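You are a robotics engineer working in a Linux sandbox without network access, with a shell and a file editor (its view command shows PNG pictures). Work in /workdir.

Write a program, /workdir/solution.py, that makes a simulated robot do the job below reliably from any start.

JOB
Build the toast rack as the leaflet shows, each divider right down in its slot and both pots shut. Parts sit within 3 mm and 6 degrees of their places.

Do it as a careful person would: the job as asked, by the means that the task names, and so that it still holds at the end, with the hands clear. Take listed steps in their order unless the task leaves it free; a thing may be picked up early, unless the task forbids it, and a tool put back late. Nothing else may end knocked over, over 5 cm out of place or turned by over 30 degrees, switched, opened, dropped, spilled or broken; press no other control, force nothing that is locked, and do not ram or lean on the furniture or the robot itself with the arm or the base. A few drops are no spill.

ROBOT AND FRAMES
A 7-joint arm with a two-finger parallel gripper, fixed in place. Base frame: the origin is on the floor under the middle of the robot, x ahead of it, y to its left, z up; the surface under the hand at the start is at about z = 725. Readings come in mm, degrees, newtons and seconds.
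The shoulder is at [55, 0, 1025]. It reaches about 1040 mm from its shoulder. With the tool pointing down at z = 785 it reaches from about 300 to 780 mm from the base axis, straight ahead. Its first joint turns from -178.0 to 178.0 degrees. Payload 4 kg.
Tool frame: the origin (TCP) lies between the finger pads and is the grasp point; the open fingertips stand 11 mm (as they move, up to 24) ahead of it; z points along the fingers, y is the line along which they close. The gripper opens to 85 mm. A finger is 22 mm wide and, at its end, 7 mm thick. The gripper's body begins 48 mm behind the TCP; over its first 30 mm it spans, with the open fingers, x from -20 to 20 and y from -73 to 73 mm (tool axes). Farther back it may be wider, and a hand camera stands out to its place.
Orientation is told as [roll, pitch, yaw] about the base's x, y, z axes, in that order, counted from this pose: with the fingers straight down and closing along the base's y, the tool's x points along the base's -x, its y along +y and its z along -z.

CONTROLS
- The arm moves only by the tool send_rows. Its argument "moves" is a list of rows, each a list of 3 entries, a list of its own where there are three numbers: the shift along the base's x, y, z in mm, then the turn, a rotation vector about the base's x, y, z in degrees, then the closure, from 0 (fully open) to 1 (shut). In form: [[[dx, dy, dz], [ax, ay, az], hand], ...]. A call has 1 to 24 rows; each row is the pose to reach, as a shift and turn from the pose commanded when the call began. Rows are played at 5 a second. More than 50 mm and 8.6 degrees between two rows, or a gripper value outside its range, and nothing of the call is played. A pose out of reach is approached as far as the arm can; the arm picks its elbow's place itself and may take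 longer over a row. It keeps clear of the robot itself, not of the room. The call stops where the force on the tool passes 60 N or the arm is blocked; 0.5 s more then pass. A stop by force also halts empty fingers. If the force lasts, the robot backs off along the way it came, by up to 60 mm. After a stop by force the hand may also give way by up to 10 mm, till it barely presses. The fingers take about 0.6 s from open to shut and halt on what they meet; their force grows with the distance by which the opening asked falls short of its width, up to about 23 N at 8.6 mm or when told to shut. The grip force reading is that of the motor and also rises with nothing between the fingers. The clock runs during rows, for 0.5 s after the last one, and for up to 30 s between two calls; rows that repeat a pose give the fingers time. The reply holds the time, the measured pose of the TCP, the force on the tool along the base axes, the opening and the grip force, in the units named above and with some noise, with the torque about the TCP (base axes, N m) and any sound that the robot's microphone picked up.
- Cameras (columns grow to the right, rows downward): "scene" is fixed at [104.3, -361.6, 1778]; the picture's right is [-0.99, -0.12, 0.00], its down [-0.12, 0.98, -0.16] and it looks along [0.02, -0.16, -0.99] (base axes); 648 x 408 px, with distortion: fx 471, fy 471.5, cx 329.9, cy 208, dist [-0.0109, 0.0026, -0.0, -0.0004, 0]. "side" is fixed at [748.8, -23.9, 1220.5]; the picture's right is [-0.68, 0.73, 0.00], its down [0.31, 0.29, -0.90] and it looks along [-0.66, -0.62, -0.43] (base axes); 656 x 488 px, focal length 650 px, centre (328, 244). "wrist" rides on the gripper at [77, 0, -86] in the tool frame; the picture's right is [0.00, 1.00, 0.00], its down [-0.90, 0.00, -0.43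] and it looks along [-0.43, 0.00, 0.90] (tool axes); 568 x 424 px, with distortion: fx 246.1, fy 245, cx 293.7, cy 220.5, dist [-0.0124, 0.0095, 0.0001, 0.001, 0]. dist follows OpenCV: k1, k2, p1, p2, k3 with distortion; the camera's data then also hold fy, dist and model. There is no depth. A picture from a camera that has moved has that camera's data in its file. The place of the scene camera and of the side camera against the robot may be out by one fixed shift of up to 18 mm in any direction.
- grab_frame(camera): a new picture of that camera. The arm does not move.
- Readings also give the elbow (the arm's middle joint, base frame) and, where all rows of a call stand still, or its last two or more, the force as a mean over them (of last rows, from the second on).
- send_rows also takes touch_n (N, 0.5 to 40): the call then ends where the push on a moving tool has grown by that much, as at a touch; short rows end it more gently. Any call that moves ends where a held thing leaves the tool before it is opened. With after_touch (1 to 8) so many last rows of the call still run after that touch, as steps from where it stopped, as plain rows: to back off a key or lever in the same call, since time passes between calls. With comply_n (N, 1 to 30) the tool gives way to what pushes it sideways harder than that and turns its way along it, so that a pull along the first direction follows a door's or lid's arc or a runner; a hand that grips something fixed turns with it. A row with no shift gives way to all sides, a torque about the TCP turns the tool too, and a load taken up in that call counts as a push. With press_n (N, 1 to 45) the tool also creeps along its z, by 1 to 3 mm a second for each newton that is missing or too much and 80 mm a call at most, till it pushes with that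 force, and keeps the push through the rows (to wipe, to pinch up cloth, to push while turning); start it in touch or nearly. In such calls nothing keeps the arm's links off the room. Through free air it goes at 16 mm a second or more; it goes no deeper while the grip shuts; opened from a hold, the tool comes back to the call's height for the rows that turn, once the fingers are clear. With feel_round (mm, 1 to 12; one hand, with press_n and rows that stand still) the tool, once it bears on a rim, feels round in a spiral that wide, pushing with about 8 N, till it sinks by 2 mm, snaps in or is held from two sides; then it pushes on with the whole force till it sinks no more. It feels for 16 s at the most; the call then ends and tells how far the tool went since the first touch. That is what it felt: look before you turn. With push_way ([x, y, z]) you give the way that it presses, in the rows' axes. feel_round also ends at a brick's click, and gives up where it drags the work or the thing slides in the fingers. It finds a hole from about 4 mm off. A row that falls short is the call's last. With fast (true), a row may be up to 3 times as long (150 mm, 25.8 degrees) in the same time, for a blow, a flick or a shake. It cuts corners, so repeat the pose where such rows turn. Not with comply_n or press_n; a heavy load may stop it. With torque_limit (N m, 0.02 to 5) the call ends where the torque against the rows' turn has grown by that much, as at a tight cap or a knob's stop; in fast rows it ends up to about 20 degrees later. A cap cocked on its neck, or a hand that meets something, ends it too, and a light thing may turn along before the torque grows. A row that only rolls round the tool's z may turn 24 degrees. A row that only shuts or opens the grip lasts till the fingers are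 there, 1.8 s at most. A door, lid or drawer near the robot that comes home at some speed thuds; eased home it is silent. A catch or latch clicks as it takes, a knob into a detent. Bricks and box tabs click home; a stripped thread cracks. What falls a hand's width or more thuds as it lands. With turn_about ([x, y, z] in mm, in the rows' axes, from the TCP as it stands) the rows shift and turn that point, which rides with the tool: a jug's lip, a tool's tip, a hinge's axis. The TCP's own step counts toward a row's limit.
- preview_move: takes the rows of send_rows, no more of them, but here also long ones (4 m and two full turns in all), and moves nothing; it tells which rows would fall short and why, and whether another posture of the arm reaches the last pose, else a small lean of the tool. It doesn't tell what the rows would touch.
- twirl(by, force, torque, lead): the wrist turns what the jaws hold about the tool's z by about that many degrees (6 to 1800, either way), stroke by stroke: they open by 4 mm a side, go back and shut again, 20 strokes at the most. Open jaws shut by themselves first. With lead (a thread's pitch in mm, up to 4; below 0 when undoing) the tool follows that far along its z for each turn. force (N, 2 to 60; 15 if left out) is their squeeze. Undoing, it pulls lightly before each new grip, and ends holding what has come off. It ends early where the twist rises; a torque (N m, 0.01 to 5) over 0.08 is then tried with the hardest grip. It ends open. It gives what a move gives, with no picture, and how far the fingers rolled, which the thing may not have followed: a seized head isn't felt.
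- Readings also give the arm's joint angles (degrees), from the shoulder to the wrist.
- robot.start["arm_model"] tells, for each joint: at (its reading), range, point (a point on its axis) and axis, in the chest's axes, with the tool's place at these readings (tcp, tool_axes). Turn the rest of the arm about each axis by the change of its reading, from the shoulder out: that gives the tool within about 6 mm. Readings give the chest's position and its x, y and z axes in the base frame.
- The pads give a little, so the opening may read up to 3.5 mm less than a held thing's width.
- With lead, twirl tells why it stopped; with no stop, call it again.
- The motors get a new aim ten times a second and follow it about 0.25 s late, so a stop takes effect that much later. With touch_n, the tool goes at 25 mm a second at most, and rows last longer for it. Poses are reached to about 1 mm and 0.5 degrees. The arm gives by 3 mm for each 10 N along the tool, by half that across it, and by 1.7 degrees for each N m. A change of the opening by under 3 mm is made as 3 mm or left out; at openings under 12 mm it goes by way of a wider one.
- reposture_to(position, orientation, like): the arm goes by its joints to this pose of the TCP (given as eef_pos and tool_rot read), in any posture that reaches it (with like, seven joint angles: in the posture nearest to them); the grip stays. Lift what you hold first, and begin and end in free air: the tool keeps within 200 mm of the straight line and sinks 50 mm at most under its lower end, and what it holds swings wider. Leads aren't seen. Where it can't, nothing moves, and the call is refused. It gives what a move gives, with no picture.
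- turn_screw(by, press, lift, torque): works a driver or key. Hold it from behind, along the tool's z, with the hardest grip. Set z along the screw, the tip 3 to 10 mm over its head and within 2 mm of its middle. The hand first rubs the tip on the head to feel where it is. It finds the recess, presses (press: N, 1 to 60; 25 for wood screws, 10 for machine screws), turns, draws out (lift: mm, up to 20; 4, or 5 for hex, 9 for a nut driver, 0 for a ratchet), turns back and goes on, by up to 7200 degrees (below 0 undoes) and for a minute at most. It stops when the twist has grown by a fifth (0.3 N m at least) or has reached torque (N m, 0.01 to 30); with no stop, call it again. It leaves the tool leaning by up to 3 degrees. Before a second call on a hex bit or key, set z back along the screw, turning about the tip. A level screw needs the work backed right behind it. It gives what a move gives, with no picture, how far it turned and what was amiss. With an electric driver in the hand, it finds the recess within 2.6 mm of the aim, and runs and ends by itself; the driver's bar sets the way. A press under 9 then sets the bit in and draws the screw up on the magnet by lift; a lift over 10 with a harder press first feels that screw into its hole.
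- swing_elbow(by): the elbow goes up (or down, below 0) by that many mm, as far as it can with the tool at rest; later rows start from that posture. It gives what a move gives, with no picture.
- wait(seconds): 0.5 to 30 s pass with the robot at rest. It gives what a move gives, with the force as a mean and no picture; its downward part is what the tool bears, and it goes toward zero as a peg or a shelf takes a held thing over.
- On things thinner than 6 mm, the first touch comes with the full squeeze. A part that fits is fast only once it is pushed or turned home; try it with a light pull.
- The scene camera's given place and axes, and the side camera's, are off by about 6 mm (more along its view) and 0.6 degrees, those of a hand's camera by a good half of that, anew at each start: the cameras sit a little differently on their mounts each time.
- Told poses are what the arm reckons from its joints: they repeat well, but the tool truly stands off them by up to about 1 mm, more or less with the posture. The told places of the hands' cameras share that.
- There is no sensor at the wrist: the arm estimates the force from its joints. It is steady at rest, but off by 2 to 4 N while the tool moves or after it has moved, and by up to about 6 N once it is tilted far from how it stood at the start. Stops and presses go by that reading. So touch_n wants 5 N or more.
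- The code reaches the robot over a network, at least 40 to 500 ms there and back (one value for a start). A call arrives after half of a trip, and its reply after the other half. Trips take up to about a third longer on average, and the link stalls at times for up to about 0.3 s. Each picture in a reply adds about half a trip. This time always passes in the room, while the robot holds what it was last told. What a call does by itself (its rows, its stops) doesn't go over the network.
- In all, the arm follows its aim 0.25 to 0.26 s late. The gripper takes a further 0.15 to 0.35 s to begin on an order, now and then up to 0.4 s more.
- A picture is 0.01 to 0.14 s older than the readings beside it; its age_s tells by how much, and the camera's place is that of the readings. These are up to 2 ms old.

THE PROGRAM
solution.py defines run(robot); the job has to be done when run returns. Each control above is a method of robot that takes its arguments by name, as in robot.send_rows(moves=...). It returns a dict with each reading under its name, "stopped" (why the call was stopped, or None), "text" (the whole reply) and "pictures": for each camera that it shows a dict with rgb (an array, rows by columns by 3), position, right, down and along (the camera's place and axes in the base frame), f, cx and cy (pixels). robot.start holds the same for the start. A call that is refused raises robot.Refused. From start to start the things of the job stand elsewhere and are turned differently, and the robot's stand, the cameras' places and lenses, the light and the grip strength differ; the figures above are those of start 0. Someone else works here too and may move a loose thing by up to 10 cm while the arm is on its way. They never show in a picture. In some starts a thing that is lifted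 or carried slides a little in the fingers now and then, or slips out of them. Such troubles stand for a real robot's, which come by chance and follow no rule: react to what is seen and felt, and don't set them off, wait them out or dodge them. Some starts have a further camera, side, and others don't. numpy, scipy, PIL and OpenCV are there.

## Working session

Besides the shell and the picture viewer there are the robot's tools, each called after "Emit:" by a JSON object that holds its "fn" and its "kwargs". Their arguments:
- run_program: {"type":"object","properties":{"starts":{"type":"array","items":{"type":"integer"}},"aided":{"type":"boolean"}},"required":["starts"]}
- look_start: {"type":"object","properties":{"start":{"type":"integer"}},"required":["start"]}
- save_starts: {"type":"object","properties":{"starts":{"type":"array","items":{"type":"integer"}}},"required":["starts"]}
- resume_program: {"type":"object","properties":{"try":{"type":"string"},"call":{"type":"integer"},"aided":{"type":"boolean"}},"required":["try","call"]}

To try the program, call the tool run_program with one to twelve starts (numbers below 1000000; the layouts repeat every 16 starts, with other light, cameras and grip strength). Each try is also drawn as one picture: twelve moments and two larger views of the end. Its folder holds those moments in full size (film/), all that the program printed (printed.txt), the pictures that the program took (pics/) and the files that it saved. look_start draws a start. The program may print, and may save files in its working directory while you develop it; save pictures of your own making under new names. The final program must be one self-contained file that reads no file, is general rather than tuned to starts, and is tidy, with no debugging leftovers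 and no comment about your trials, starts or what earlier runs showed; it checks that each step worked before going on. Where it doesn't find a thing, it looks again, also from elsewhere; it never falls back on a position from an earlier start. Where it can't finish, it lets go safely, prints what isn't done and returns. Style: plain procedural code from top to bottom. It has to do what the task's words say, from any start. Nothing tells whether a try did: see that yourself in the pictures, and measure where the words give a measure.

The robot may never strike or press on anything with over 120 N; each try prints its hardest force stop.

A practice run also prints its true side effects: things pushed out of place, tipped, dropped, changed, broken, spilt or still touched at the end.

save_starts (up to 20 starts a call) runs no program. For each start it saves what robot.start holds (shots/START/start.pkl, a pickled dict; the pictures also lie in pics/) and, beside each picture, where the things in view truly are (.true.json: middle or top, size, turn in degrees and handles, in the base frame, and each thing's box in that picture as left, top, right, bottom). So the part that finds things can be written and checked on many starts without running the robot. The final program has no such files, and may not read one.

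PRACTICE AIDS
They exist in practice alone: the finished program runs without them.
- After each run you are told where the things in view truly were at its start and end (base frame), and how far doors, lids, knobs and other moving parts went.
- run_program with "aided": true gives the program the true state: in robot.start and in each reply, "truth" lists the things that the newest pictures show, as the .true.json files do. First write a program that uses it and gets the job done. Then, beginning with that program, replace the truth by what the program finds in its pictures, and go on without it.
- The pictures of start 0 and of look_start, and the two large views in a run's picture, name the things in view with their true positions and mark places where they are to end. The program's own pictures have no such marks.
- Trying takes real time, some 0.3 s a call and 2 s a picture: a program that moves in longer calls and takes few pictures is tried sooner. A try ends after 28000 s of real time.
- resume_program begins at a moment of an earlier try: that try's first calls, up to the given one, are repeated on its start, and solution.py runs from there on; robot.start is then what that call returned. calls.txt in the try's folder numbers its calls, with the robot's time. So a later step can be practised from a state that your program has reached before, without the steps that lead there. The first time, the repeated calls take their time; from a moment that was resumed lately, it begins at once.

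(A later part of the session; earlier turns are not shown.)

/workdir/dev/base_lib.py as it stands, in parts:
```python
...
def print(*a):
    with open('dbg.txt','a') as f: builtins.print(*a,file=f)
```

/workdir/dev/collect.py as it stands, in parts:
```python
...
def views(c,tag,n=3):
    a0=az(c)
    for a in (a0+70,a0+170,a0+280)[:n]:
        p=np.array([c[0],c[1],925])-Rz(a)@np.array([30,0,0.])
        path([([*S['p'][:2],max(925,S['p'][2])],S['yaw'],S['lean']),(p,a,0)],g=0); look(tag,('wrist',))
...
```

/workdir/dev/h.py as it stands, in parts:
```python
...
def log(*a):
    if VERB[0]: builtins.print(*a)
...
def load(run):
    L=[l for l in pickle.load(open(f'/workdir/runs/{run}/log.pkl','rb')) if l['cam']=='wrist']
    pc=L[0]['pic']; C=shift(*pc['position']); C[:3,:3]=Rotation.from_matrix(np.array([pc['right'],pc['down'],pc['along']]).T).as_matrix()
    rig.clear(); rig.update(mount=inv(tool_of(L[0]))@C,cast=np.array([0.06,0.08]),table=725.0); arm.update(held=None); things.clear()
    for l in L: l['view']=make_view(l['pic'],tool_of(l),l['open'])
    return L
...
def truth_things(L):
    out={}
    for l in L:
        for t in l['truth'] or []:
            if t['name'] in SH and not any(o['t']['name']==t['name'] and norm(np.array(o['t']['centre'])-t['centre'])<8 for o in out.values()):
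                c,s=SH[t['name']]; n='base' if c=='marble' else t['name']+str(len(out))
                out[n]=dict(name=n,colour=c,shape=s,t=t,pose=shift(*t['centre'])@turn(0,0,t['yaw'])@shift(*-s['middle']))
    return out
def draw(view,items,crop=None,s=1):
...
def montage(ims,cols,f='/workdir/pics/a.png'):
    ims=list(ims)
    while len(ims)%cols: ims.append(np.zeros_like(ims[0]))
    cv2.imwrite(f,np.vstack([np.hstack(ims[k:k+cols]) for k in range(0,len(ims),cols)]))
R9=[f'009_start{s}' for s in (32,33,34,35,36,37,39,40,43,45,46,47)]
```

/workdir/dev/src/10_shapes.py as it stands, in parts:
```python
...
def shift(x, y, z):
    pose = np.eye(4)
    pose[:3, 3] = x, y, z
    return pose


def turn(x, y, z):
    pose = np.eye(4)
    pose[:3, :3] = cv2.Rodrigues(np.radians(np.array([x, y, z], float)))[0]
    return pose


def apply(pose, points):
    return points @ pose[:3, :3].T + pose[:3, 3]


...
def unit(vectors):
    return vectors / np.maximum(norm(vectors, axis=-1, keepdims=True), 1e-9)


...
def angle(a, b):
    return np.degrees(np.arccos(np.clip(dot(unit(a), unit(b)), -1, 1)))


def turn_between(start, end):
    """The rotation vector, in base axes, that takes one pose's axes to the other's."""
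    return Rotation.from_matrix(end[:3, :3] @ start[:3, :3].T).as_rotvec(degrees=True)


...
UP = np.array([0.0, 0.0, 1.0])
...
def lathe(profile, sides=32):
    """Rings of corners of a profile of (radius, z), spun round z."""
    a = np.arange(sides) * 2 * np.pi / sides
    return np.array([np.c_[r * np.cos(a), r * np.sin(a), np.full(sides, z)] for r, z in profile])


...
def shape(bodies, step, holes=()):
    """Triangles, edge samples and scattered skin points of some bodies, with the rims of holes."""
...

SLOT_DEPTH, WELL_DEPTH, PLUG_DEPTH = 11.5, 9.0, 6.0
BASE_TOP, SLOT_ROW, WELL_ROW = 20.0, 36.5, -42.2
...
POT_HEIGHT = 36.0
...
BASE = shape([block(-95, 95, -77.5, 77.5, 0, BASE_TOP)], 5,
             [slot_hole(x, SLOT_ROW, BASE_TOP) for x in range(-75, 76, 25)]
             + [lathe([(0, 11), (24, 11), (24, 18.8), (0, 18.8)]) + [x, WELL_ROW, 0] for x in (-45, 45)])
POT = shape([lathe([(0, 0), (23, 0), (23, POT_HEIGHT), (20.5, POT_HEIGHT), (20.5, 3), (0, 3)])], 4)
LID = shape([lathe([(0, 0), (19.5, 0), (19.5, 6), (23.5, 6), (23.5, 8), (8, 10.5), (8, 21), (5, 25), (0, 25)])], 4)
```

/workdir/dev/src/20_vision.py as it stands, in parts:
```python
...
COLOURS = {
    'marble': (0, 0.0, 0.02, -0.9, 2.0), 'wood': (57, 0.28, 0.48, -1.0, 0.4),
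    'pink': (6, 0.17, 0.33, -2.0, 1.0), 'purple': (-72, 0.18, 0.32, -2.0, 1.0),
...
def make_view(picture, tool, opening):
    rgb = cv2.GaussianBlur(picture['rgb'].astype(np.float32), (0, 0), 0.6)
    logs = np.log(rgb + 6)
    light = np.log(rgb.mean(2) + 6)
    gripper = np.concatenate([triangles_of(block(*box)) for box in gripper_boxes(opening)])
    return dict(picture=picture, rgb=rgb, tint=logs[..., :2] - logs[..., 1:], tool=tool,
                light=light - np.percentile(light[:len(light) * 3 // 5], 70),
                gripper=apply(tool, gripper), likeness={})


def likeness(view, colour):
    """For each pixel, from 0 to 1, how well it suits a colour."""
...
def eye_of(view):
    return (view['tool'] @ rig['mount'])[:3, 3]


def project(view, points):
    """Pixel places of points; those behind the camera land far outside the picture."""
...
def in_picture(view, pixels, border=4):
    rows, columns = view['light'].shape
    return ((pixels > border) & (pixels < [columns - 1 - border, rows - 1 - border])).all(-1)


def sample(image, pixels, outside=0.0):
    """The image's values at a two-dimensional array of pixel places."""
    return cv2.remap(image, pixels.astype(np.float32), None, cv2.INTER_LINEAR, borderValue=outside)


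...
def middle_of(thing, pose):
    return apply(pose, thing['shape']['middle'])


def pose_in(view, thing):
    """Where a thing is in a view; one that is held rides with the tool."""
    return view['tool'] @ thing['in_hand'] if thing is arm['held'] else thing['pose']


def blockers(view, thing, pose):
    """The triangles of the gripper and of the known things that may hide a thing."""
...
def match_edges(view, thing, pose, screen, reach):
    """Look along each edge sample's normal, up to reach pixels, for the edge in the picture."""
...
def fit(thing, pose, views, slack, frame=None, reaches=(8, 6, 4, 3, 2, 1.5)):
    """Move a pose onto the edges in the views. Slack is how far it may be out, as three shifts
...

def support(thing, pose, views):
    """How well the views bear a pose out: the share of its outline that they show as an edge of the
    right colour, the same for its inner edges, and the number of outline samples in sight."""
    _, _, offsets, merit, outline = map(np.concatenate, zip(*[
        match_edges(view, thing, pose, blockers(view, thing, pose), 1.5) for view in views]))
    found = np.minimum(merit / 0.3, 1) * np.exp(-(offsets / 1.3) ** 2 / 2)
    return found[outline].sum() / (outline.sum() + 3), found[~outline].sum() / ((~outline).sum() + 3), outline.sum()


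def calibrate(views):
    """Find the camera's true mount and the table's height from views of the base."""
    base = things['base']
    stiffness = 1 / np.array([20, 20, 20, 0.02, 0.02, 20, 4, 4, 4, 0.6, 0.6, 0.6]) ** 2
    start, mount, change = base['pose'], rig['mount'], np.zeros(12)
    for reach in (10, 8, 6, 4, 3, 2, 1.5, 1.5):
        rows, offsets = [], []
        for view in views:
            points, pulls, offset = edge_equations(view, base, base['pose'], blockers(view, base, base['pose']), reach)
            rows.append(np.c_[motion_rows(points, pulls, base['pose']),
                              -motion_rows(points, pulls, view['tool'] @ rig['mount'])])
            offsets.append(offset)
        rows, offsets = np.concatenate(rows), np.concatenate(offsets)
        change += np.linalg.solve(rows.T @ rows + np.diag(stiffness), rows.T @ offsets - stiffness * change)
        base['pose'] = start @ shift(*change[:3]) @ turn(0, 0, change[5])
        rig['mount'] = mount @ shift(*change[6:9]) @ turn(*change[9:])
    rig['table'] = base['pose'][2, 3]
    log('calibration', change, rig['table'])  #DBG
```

View /workdir/pics/a.png

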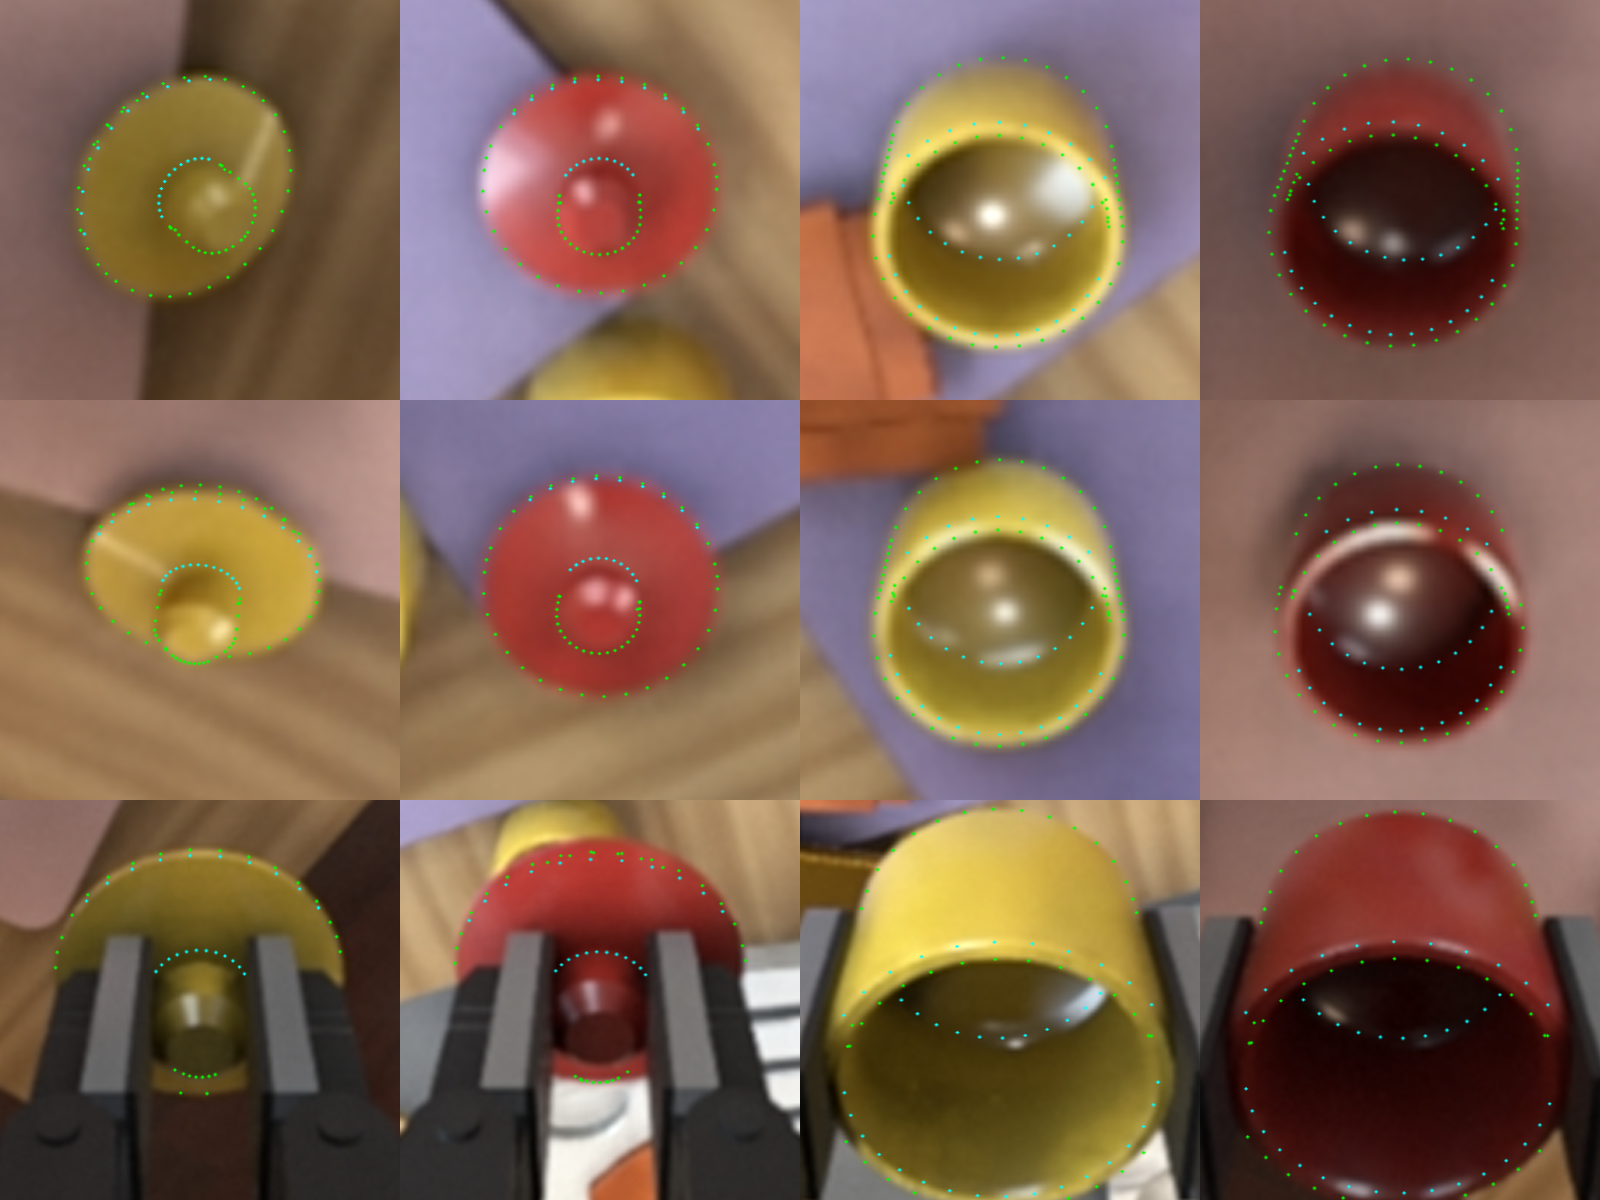

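```bash
cd /workdir/dev && cat > t5.py <<'E'
from h import *
L=load('005_start13'); print([(i,l['tag'],l['rot']) for i,l in enumerate(L)])
L4=load('004_start13'); things.update(truth_things(L4)); rig['cast']=np.array([.06,.08]); calibrate([l['view'] for l in L4[:9]]); m=rig['mount']; print(rig['table'])
L=load('005_start13'); rig['mount']=m; T=truth_things(L[:1]+L); ims=[]
def rect(view,pose,R=30,s=8):
    e=apply(inv(pose),eye_of(view)); F=pose@turn(0,0,np.degrees(np.arctan2(e[1],e[0])))
    return F,np.degrees(np.arctan2(e[2],np.hypot(e[0],e[1]))),norm(e)
c=[]
for n,t in T.items():
    if 'lid' in n:
        for i,l in enumerate(L):
            P=t['pose']; F,el,d=rect(l['view'],P)
            if in_picture(l['view'],project(l['view'],P[:3,3]),20) and d<330: c.append((d,el,i,n))
for d,el,i,n in sorted(c)[:8]:
    t=T[n]; print(round(d),round(el),i,n,t['t']['tilt']); ims.append(draw(L[i]['view'],[],(middle_of(t,t['pose']),400),d/36))
montage(ims,4)
E
python t5.py
```

```text
[(0, 'walnut', [0.3, -34.9, -6.3]), (1, 'yellow pot lid', [-0.1, 19.7, 149.9]), (2, 'yellow pot lid', [0.2, 0.2, 150.0]), (3, 'yellow pot lid', [-0.3, -37.8, 150.5]), (4, 'red jam pot', [0.0, 19.7, 150.0]), (5, 'red jam pot', [-0.1, 0.0, 150.4]), (6, 'red jam pot', [0.4, -38.0, 149.5]), (7, 'cherry', [-0.6, -0.2, 8.0]), (8, 'redlid', [0.2, 19.9, 7.9]), (9, 'redlid', [-0.2, -37.8, 8.2]), (10, 'handle', [0.1, -40.1, -172.0]), (11, 'pre', [-0.3, 0.0, -171.9]), (12, 'pre2', [-0.3, 0.0, -171.9]), (13, 'held', [-0.3, 0.0, -171.9]), (14, 'lifted', [-0.2, -0.1, -171.9]), (15, 'show', [0.0, 0.2, 130.0]), (16, 'overbase', [0.1, 0.0, 90.9]), (17, 'overslot', [0.1, 0.0, 91.0])]Traceback (most recent call last):
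  File "/workdir/dev/t5.py", line 3, in <module>
    L4=load('004_start13'); things.update(truth_things(L4)); rig['cast']=np.array([.06,.08]); calibrate([l['view'] for l in L4[:9]]); m=rig['mount']; print(rig['table'])
  File "/workdir/dev/h.py", line 11, in load
    L=[l for l in pickle.load(open(f'/workdir/runs/{run}/log.pkl','rb')) if l['cam']=='wrist']
                                                                            ~^^^^^^^
KeyError: 'cam'
```

View /workdir/pics/a.png

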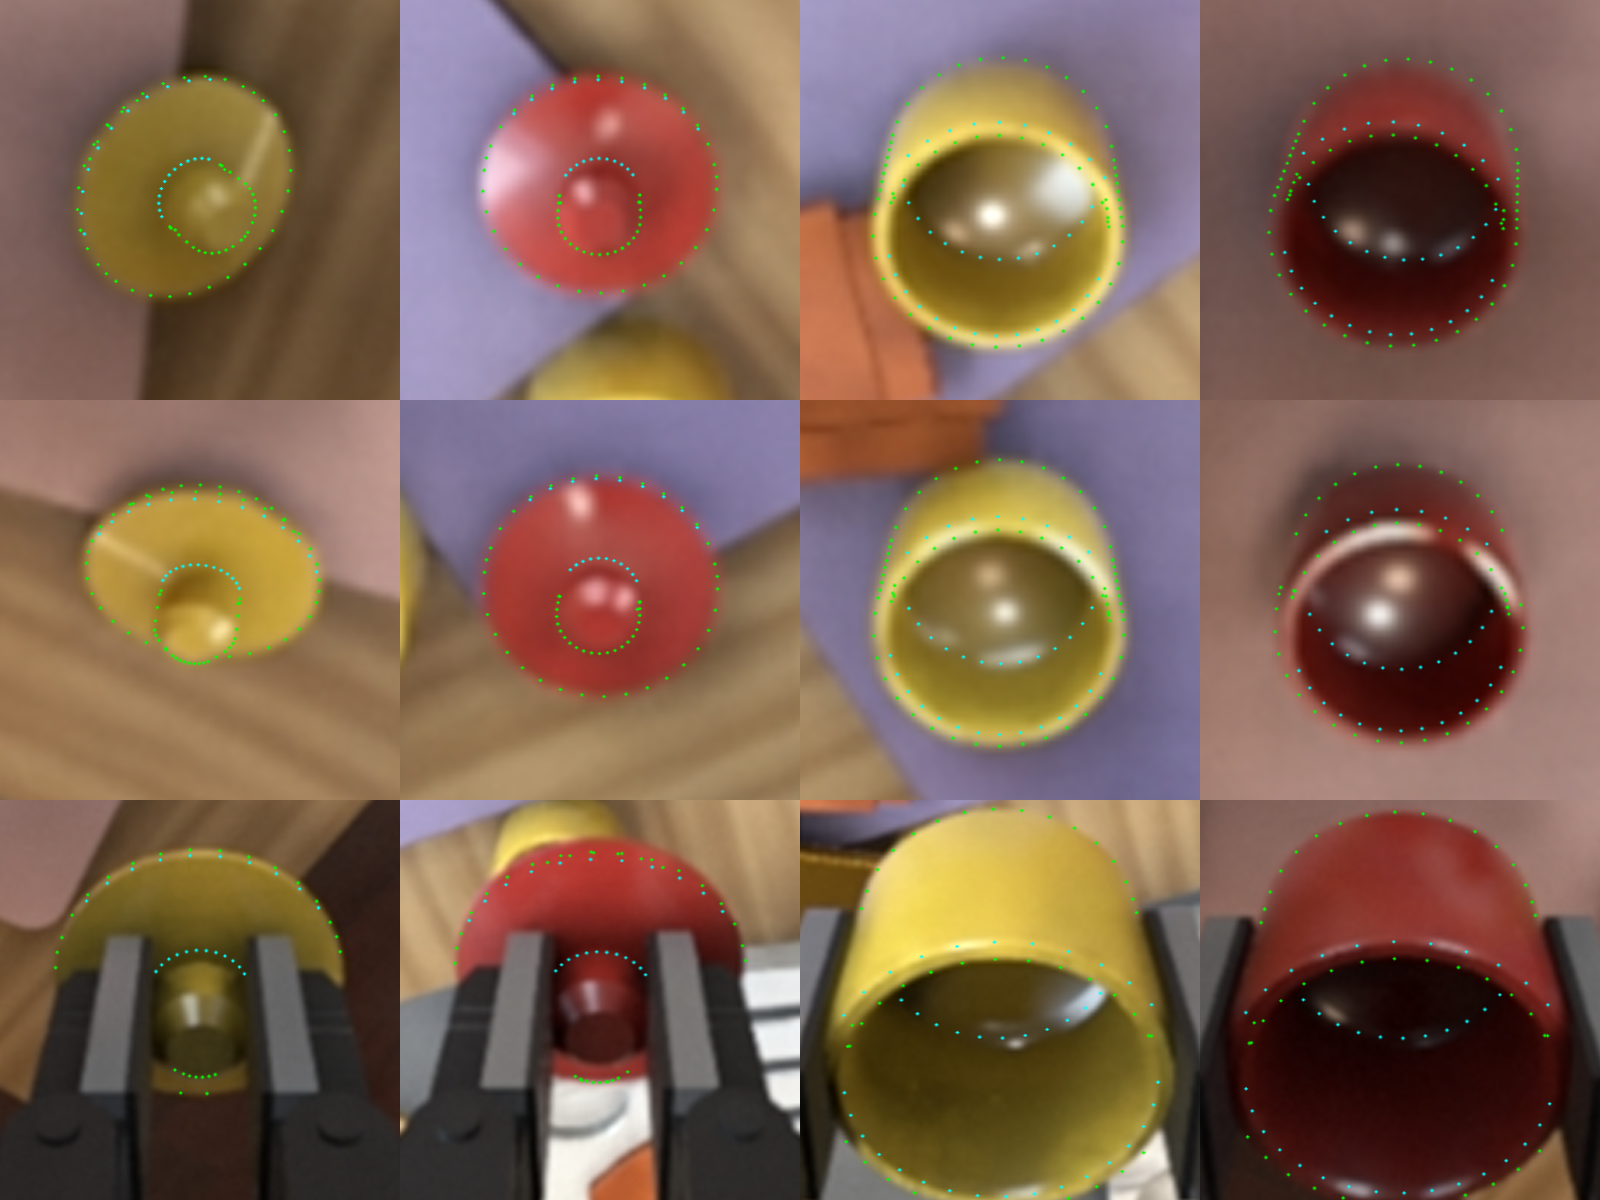

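```bash
cd /workdir/dev && sed -i "s/if l\['cam'\]=='wrist'/if l.get('cam','wrist')=='wrist'/; s/tool_of(l),l\['open'\])/tool_of(l),l.get('open',85))/; s/for t in l\['truth'\] or \[\]/for t in l.get('truth') or []/" h.py && sed -i '2a import os\nif os.path.exists("/workdir/pics/a.png"): os.remove("/workdir/pics/a.png")' h.py && sed -i 's/things.update(truth_things(L4)); /things["base"]=dict(shape=BASE,colour="marble",pose=shift(37,-608,725)@turn(0,0,91)); /; s/; print(\[(i,l.*$//; s/^montage(ims,4)/montage(ims[:4],4)/' t5.py && python t5.py
```

```text
724.3945091059201
124 50 6 yellow pot lid9 0
156 78 5 yellow pot lid9 0
159 67 2 yellow pot lid9 0
171 85 1 yellow pot lid9 0
171 85 8 red pot lid11 18
173 31 9 red pot lid11 18
175 31 3 yellow pot lid9 0
188 69 4 yellow pot lid9 0
```

View /workdir/pics/a.png

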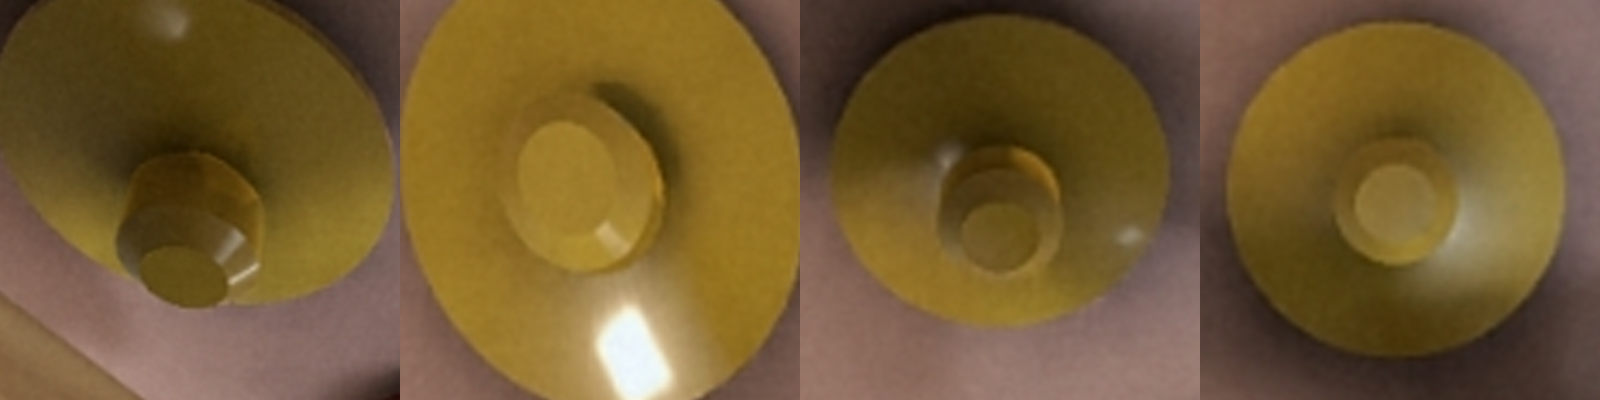

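```bash
cd /workdir/dev && cat > t6.py <<'E'
from h import *
L4=load('004_start13'); things["base"]=dict(shape=BASE,colour="marble",pose=shift(37,-608,725)@turn(0,0,91)); rig['cast']=np.array([.06,.08]); calibrate([l['view'] for l in L4[:9]]); m=rig['mount']
L=load('005_start13'); rig['mount']=m; T=truth_things(L); ims=[]
for nm,idx,Z in (('yellow pot lid',(1,2,3,4,5,6),30),('red jam pot',(1,2,3,4,5,6),42)):
    t=[t for n,t in T.items() if nm in n][0]; V=[L[i]['view'] for i in idx]
    P=fit(t,t['pose'],V,[3,3,3,.1,.1,1]); print(P[:3,3]); P[2,3]=732.6
    for side in (0,1):
      rs,zs=np.meshgrid(np.arange(2,28,.1),np.arange(Z,-2,-.1)); acc=np.zeros(rs.shape); n=0
      for v in V:
        g=cv2.GaussianBlur(np.log(v['rgb']+10),(0,0),0.5); gx=cv2.Sobel(g,5,1,0)/8; gy=cv2.Sobel(g,5,0,1)/8; G=np.sqrt((gx**2+gy**2).sum(2))
        e=apply(inv(P),eye_of(v)); a0=np.arctan2(e[1],e[0])+side*np.pi
        for a in a0+np.radians(np.arange(-90,91,15)):
            acc+=np.sqrt(sample(G,project(v,apply(P,np.stack([rs*np.cos(a),rs*np.sin(a),zs],-1)))))
      im=cv2.applyColorMap(cv2.normalize(acc**2,None,0,255,cv2.NORM_MINMAX).astype(np.uint8),cv2.COLORMAP_INFERNO)
      for z in range(0,Z,5): cv2.line(im,(0,(Z-z)*10),(260,(Z-z)*10),(0,120,0),1); cv2.putText(im,str(z),(0,(Z-z)*10),0,.35,(255,255,0))
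      for r in range(5,28,5): cv2.line(im,((r-2)*10,0),((r-2)*10,999),(0,120,0),1)
      ims.append(cv2.copyMakeBorder(im,0,440-im.shape[0],0,0,0))
      pk=(acc==ndimage.maximum_filter(acc,15)); o=np.argsort(-acc[pk])[:6]; print(nm,side,np.c_[rs[pk],zs[pk],acc[pk]][o].round(1).tolist())
montage(ims,4)
E
python t6.py
```

```text
[ 353.57 -425.03  733.06]
yellow pot lid 0 [[23.5, 6.8, 38.1], [7.9, 22.1, 33.1], [7.8, 13.6, 33.1], [5.2, 10.8, 30.6], [2.0, 6.6, 30.3], [4.7, 8.0, 29.8]]
yellow pot lid 1 [[23.5, 7.9, 33.0], [5.0, 25.3, 32.0], [7.8, 22.7, 29.3], [8.2, 20.1, 27.4], [8.2, 18.2, 27.4], [8.4, 14.6, 27.0]]
[ 271.93 -413.58  732.75]
red jam pot 0 [[20.3, 36.4, 56.9], [4.7, 29.1, 40.1], [2.6, 28.4, 39.9], [2.0, 31.5, 39.8], [22.5, 0.7, 38.4], [6.9, 32.6, 37.2]]
red jam pot 1 [[20.2, 36.0, 59.1], [22.6, 34.8, 51.2], [2.0, 27.1, 39.5], [23.6, 17.6, 36.8], [13.3, 38.4, 36.6], [23.6, 19.3, 36.4]]
```

View /workdir/pics/a.png

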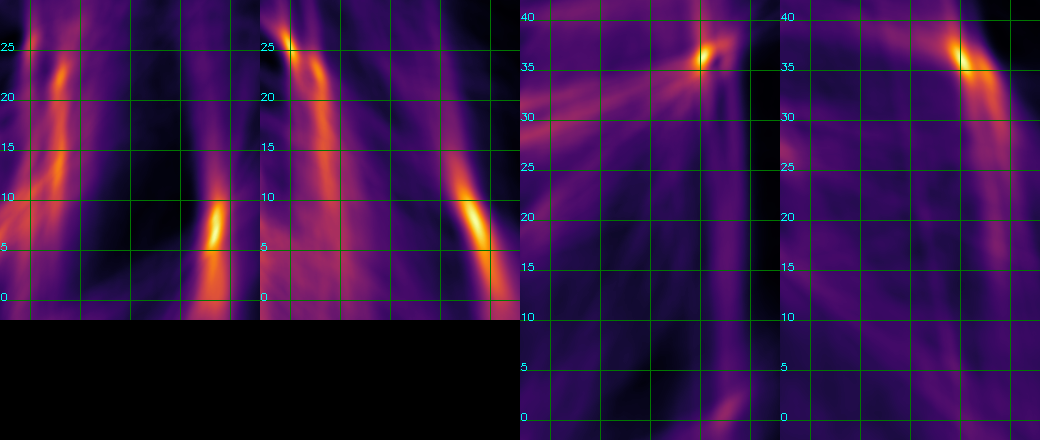

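```bash
cd /workdir/dev && python - <<'E'
s=open('src/10_shapes.py').read()
a=s.index("POT = shape(")
s=s[:a]+"""POT = shape([lathe([(0, 0), (22.7, 0), (23, POT_HEIGHT), (20.3, POT_HEIGHT), (20.3, 3), (0, 3)])], 4)
LID = shape([lathe([(0, 0), (19.5, 0), (19.5, PLUG_DEPTH), (23.5, PLUG_DEPTH), (23.5, 7.8),
                    (8, 13), (8, 22), (5, 25), (0, 25)])], 4)


"""
s=s.replace("11.5, 9.0, 6.0","11.5, 9.0, 6.5")
open('src/10_shapes.py','w').write(s)
s=open('src/20_vision.py').read()
a=s.index("def support("); b=s.index("def calibrate(")
s=s[:a]+'''def support(thing, pose, views):
    """How well the views bear a pose out: the share of its outline that shows as an edge of the
    right colour, and a score over all its edges for choosing between poses."""
    _, _, offsets, merit, outline = map(np.concatenate, zip(*[
        match_edges(view, thing, pose, blockers(view, thing, pose), 1.5) for view in views]))
    found = np.minimum(merit / 0.3, 1) * np.exp(-(offsets / 1.3) ** 2 / 2)
    return found[outline].sum() / (outline.sum() + 4), (found - np.where(outline, 0.45, 0.3)).sum()


def best_fit(thing, guesses, views, slack, **options):
    """Fit each guess and return the best pose with its share of outline found."""
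    poses = [fit(thing, guess, views, slack, **options) for guess in guesses]
    shares, scores = zip(*[support(thing, pose, views) for pose in poses])
    return poses[np.argmax(scores)], shares[np.argmax(scores)]


'''+s[b:]
s=s.replace("""    'marble': (0, 0.0, 0.02, -0.9, 2.0), 'wood'""","""    'marble': (0, 0.0, 0.02, -0.9, 2.0), 'white': (0, 0.0, 0.05, 0.0, 2.0), 'wood'""")
open('src/20_vision.py','w').write(s)
E
cat > src/25_search.py <<'E'
# ---------------------------------------------------------------- searching

LOOSE = (6, 6, 6, 15, 15, 15)       # slack of a part that may lie any way
FLAT = (8, 8, 0.3, 0.02, 0.02, 5)   # slack of a thing that stands flat on the table
SEEN = 0.45                         # the share of a thing's outline that has to be found


def covered(view, others):
    """The pixels taken up by the gripper and by some known things."""
    mask = np.zeros(view['light'].shape, np.uint8)
    faces = [view['gripper']] + [apply(pose_in(view, other), other['shape']['faces']) for other in others]
    for corners in project(view, np.concatenate(faces)):
        cv2.fillConvexPoly(mask, corners.round().astype(np.int32), 1)
    return cv2.dilate(mask, np.ones((3, 3)))


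def lattice(middle, half_size, heights, step):
    """Points on a square grid round a place, at some heights, as an array over z, y and x."""
    ticks = np.arange(-half_size, half_size + 0.1, step)
    z, y, x = np.meshgrid(heights, middle[1] + ticks, middle[0] + ticks, indexing='ij')
    return np.stack([x, y, z], -1).astype(np.float32)


def colour_at(points, views, colour, masks):
    """How well points in space suit a colour in the views that show them, and how many do."""
    total, count = 0, 0
    for view, mask in zip(views, masks):
        pixels = project(view, points.reshape(-1, points.shape[-2], 3))
        shown = 1 - sample(mask, pixels, 1.0).astype(np.float32)
        total = total + shown * np.log(sample(likeness(view, colour), pixels) + 0.03)
        count = count + shown
    return (np.exp(total / np.maximum(count, 1)) * (count > 0)).reshape(points.shape[:-1]), count.reshape(points.shape[:-1])


def peaks(values, spacing, count):
    """Indices of the highest local maxima."""
    places = np.argwhere((values == ndimage.maximum_filter(values, spacing)) & (values > 0.3 * values.max()))
    return [tuple(place) for place in places[np.argsort(-values[tuple(places.T)])[:count]]]


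def find_flat(thing, views):
    """Find the base or a board: a rectangle of its colour that lies flat on the table."""
    cell, corner = 5, thing['shape']['faces'][0:1].reshape(-1, 3)
    half = thing['shape']['faces'].reshape(-1, 3).max(0)[:2]
    points = lattice(rig['middle'], 600, [rig['table'] + thing['top']], cell)[0]
    colour = 'white' if thing['colour'] == 'marble' else thing['colour']
    suits = colour_at(points, views, colour, [covered(view, []) for view in views])[0].astype(np.float32)
    window, yaws, scores = lattice((0, 0), 210, [0], cell)[0], np.arange(0, 180, 4), []
    for yaw in yaws:
        beyond = (abs(apply(turn(0, 0, -yaw), window))[..., :2] - half).max(-1)
        inside, band = beyond < 0, (beyond > 0) & (beyond < 20)
        scores.append(cv2.filter2D(suits, -1, inside / inside.sum() - 0.7 * band / band.sum()))
    guesses = [shift(*points[place][:2], rig['table']) @ turn(0, 0, yaws[np.argmax(scores, 0)[place]] + flip)
               for place in peaks(np.max(scores, 0), 15, 3) for flip in (0, 180)]
    if guesses:
        pose, share = best_fit(thing, guesses, views, FLAT, reaches=(12, 10, 8, 6, 4, 3, 2))
        log('flat', thing['name'], pose[:3, 3], share, len(guesses))  #DBG
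        thing['pose'] = pose if share > 0.8 * SEEN else None


def rough_poses(thing, points, suits):
    """Poses that lay the thing's skin, but not its surroundings, in a volume of its colour."""
    form, dice = thing['shape'], np.random.default_rng(0)
    edges = form['edges'][dice.choice(len(form['edges']), 60)]
    probes = np.concatenate([form['skin'][:30], edges[:30, 0] - 2 * unit(edges[:30, 2] + edges[:30, 3]),
                             edges[:, 0] + 5 * unit(edges[:, 2] + edges[:, 3])]) - form['middle']
    weights = np.r_[np.full(60, 1.0), np.full(60, -0.6)] / 60
    origin, cell = points[0, 0, 0], points[0, 0, 1, 0] - points[0, 0, 0, 0]

    def score(places, turns):
        cells = ((probes @ turns.as_matrix().transpose(0, 2, 1) + places[:, None] - origin) / cell + 0.5).astype(int)
        z, y, x = np.moveaxis(np.clip(cells[..., ::-1], 0, np.array(suits.shape) - 1), -1, 0)
        return suits[z, y, x] @ weights

    chance = (suits.astype(float) ** 3).ravel() + 1e-9
    places = points.reshape(-1, 3)[dice.choice(chance.size, 5000, p=chance / chance.sum())]
    turns = Rotation.random(5000, random_state=dice)
    best = np.argsort(-score(places, turns))[:40]
    for size in np.geomspace(1, 0.15, 10):
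        parents = np.repeat(best, 30)
        steps = dice.normal(size=(len(parents), 6)) * size * (np.arange(len(parents)) % 30 > 0)[:, None]
        places, turns = places[parents] + 6 * steps[:, :3], Rotation.from_rotvec(0.25 * steps[:, 3:]) * turns[parents]
        scores = score(places, turns)
        best = scores.reshape(-1, 30).argmax(1) + 30 * np.arange(40)
    poses = []
    for k in best[np.argsort(-scores[best])]:
        pose = shift(*places[k]) @ turn(*turns[k].as_rotvec(degrees=True)) @ shift(*-form['middle'])
        if not any(alike(thing, pose, other, 8, 20) for other in poses):
            poses.append(pose)
    return poses[:4]


def misplacement(part, pose, other):
    """The distance and the angle between two poses of a part, its symmetry set aside."""
    tilt = angle(pose[:3, 2], other[:3, 2])
    spin = 0 if part['round'] else 90 - abs(90 - angle(pose[:3, 0], other[:3, 0]))
    return norm(middle_of(part, pose) - middle_of(part, other)), max(tilt, spin)


def alike(part, pose, other, distance, degrees):
    apart, turned = misplacement(part, pose, other)
    return apart < distance and turned < degrees


def find_part(part, views):
    """Search the whole work area for a part, however it lies. Returns its pose and its share."""
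    others = [other for other in things.values()
              if other is not part and 'grips' in other and pose_in(views[0], other) is not None]
    masks = [covered(view, others) for view in views]
    ground = height_map([thing for thing in things.values() if 'grips' not in thing], clutter=False)

    def volume(points):
        suits, count = colour_at(points, views, part['colour'], masks)
        return suits * np.minimum(count / 2, 1) ** 2 * (points[..., 2] > height_at(ground, points) - 2)

    points = lattice(rig['middle'], 520, rig['table'] + np.arange(3, 80, 7), 7)
    guesses = []
    for place in peaks(ndimage.gaussian_filter(volume(points), 1.3, mode='constant'), 9, 3):
        near = lattice(points[place], part['shape']['radius'] + 35, rig['table'] + np.arange(-4, 140, 2), 2)
        guesses += rough_poses(part, near, volume(near))
    if not guesses:
        return None, 0
    pose, _ = best_fit(part, guesses, views, LOOSE)
    middle = shift(*part['shape']['middle'])
    flips = [pose @ middle @ turn(*flip) @ inv(middle) for flip in ((0, 0, 0), (180, 0, 0))]
    return best_fit(part, flips, views, LOOSE)


# ---------------------------------------------------------------- what stands in the way

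MAP_CELL, MAP_SIZE = 2.0, 1100


def map_cells(points):
    cells = np.clip(points[..., :2] / MAP_CELL + MAP_SIZE / 2, 0, MAP_SIZE - 1).astype(int)
    return cells[..., 1], cells[..., 0]


def height_at(heights, points):
    return heights[map_cells(points)]


def height_map(some_things, clutter=True):
    """The height of the highest surface over each cell of the table."""
    heights = rig['clutter'].copy() if clutter else np.full((MAP_SIZE, MAP_SIZE), rig['table'], np.float32)
    for thing in some_things:
        if thing['pose'] is not None and thing is not arm['held']:
            points = apply(thing['pose'], np.concatenate([thing['shape']['skin'], thing['shape']['edges'][:, 0]]))
            np.maximum.at(heights, map_cells(points), points[:, 2].astype(np.float32))
    return cv2.dilate(heights, np.ones((3, 3)))


E
cat >> h.py <<'E'
_tt=truth_things
def truth_things(L):
    out=_tt(L)
    for n,t in out.items():
        if 'board' in n: t['top']=8
        elif n=='base': t['top']=20
        else: t['grips']=1; t['round']='pot' in n
    return out
E
cat > t7.py <<'E'
from h import *
D,G=pickle.load(open('col.pkl','rb'))
for run in R9:
    L=load(run); T=truth_things(L); V=[l['view'] for l in L[1:]]; t0=time.time()
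    rig['middle']=np.array(T['base']['t']['centre'])+[60,-40,0]; things.update({n:dict(t,pose=None) for n,t in T.items()})
    out=run
    def rep(t):
        if t['pose'] is None: return ' NONE '+t['name']
        e=(inv(T[t['name']]['pose'])@t['pose']); return f" | {norm(e[:2,3]):.1f} {turn_between(np.eye(4),e)[2]:.1f} s{support(t,t['pose'],V[:6])[0]:.2f}"
    b=things['base']; find_flat(b,V[:6]); out+=rep(b)
    rig['cast']=G[run][0]['cast']
    for v in V: v['likeness']={}
    calibrate(V); out+=rep(b)
    for n,t in things.items():
        if 'board' in n: find_flat(t,V[:6]); out+=rep(t)
    print(out,round(time.time()-t0,1)); out='      '; t0=time.time()
    for n,t in things.items():
        if 'grips' in t and not t['round']: t['pose']=fit(t,T[n]['pose'],V,[2,2,1,1,1,2])
    for key in ('butter','jam','yellow pot lid','red pot lid'):
        t=[t for n,t in things.items() if key in n][0]; t['pose'],sh=find_part(t,V)
        out+=f" | {norm(middle_of(t,t['pose'])-t['t']['centre']):.1f} {angle(t['pose'][:3,2],UP):.0f}/{t['t']['tilt']} s{sh:.2f}"
    print(out,round(time.time()-t0,1))
E
python t7.py
```

```text
Traceback (most recent call last):
  File "/workdir/dev/t7.py", line 13, in <module>
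    calibrate(V); out+=rep(b)
    ~~~~~~~~~^^^
  File "/workdir/dev/src/20_vision.py", line 198, in calibrate
    points, pulls, offset = edge_equations(view, base, base['pose'], blockers(view, base, base['pose']), reach)
                                                                     ~~~~~~~~^^^^^^^^^^^^^^^^^^^^^^^^^^
  File "/workdir/dev/src/20_vision.py", line 88, in blockers
    ray = middle_of(thing, pose) - eye
          ~~~~~~~~~^^^^^^^^^^^^^
  File "/workdir/dev/src/20_vision.py", line 77, in middle_of
    return apply(pose, thing['shape']['middle'])
  File "/workdir/dev/src/10_shapes.py", line 30, in apply
    return points @ pose[:3, :3].T + pose[:3, 3]
                    ~~~~^^^^^^^^
TypeError: 'NoneType' object is not subscriptable
```

```bash
cd /workdir/dev && sed -i 's/^    calibrate(V); out+=rep(b)/    if b["pose"] is None: print(out); continue\n    calibrate(V); out+=rep(b)/; s/^D,G=/VERB[0]=int(sys.argv[1]); D,G=/' t7.py && python t7.py 1 2>&1 | head -40
```

```text
flat base [  288.51 -1079.41   725.  ] 0.16152653235238967 6
009_start32 NONE base
flat base [   -1.72 -1106.28   725.01] 0.1967555452572091 6
009_start33 NONE base
flat base [ 571.84 -794.08  724.97] 0.3585599052017316 6
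009_start34 NONE base
flat base [  18.02 -579.9   723.82] 0.6577431337314822 6
calibration [ 5.57 -1.67  1.94  0.   -0.   -0.29 -1.36  5.05 -1.22 -0.04 -0.1   0.28] 725.7666447295215
flat purple prep board12 [-242.1  -541.09  725.22] 0.6521682503226777 4
flat pink prep board13 [ 280.02 -512.29  725.7 ] 0.62112934102533 6
009_start35 | 6.2 -0.0 s0.66 | 0.4 -0.3 s0.88 | 0.1 0.1 s0.65 | 0.3 -0.1 s0.62 4.6
       | 1.6 88/0 s0.53 | 2.1 4/0 s0.74 | 0.4 22/23 s0.76 | 5.6 45/19 s0.43 13.6
flat base [-134.04 -964.36  724.92] 0.23403547153684787 6
009_start36 NONE base
flat base [ 160.64 -509.5   722.56] 0.6720840550473851 6
calibration [ 3.53 -2.36  2.47  0.    0.   -0.21  0.31  1.19 -5.72 -0.32  0.29  0.16] 725.0236738692857
flat pink prep board12 [ 443.85 -534.07  724.69] 0.6275644337497757 6
flat purple prep board13 [-121.78 -551.28  724.69] 0.6044076376776768 4
009_start37 | 4.4 0.5 s0.67 | 1.2 0.3 s0.87 | 1.3 0.7 s0.63 | 0.4 0.5 s0.60 4.9
       | 2.8 95/0 s0.47 | 3.8 87/0 s0.57 | 1.5 1/0 s0.78 | 2.7 3/0 s0.66 13.0
flat base [  13.26 -521.47  724.83] 0.516185779753273 6
calibration [-1.95 -3.43  1.05 -0.   -0.   -0.02 -1.25 -4.24 -4.62 -0.39  0.64 -0.02] 725.8819093757983
flat pink prep board12 [ 283.98 -569.01  725.59] 0.6889681242521645 6
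flat purple prep board13 [-270.2  -520.43  725.7 ] 0.636890886119294 4
009_start39 | 3.6 -0.1 s0.52 | 1.6 -0.1 s0.74 | 1.0 -0.4 s0.69 | 1.9 0.3 s0.64 4.5
       | 425.6 169/0 s0.60 | 2.4 92/0 s0.47 | 435.8 100/0 s0.47 | 1.7 20/20 s0.83 13.0
flat base [ 288.13 -362.23  724.11] 0.6508575703557002 6
calibration [-1.44  1.35  1.08  0.    0.   -0.2  -0.16  1.8  -3.7   0.29 -0.24  0.17] 725.1953916815555
flat pink prep board12 [ 527.57 -192.63  724.68] 0.6711012347715914 6
flat purple prep board13 [ 130.43 -594.46  724.8 ] 0.6496751337629062 2
009_start40 | 2.2 0.0 s0.65 | 0.6 -0.2 s0.80 | 0.9 0.2 s0.67 | 0.7 0.1 s0.65 4.1
       | 3.5 90/0 s0.51 | 6.0 81/0 s0.54 | 0.8 21/20 s0.80 | 0.4 20/20 s0.82 12.7
flat base [ -75.71 -885.95  725.01] 0.3237855122347747 6
009_start43 NONE base
flat base [  36.33 -612.65  727.33] 0.5637893065352488 6
calibration [ 5.02 -1.09 -2.43  0.   -0.   -0.   -1.35  2.73  9.28  0.23  0.11 -0.05] 724.9052644262594
flat pink prep board12 [ 308.99 -520.32  724.4 ] 0.702087493559103 6
flat purple prep board13 [-229.69 -541.62  724.6 ] 0.6850274324539078 4
009_start45 | 4.7 -0.1 s0.56 | 0.5 -0.1 s0.90 | 0.7 -0.1 s0.70 | 0.9 0.0 s0.69 4.4
       | 1.1 92/0 s0.54 | 1.5 87/0 s0.48 | 1.2 1/0 s0.78 | 0.8 19/18 s0.75 13.1
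```

```bash
cd /workdir/dev && cat > t8.py <<'E'
from h import *
D,G=pickle.load(open('col.pkl','rb')); ims=[]
for run,i in (('009_start32',2),('009_start36',5),('008_start17',37)):
    L=load(run); rig['cast']=G[run if run in G else '009_start33'][0]['cast']; v=L[i]['view']
    lk=lambda c:likeness(v,c)
    ims.append(v['picture']['rgb'][:,:,::-1])
    ims.append((np.dstack([lk('white'),lk('yellow'),lk('red')])*255).astype(np.uint8))
    ims.append((np.dstack([lk('walnut'),lk('maple'),lk('cherry')])*255).astype(np.uint8))
    ims.append((np.dstack([lk('purple'),lk('brass'),lk('pink')])*255).astype(np.uint8))
montage([cv2.resize(i[:330],None,fx=.85,fy=.85) for i in ims],4)
E
python t8.py
```

```text
(no output)
```

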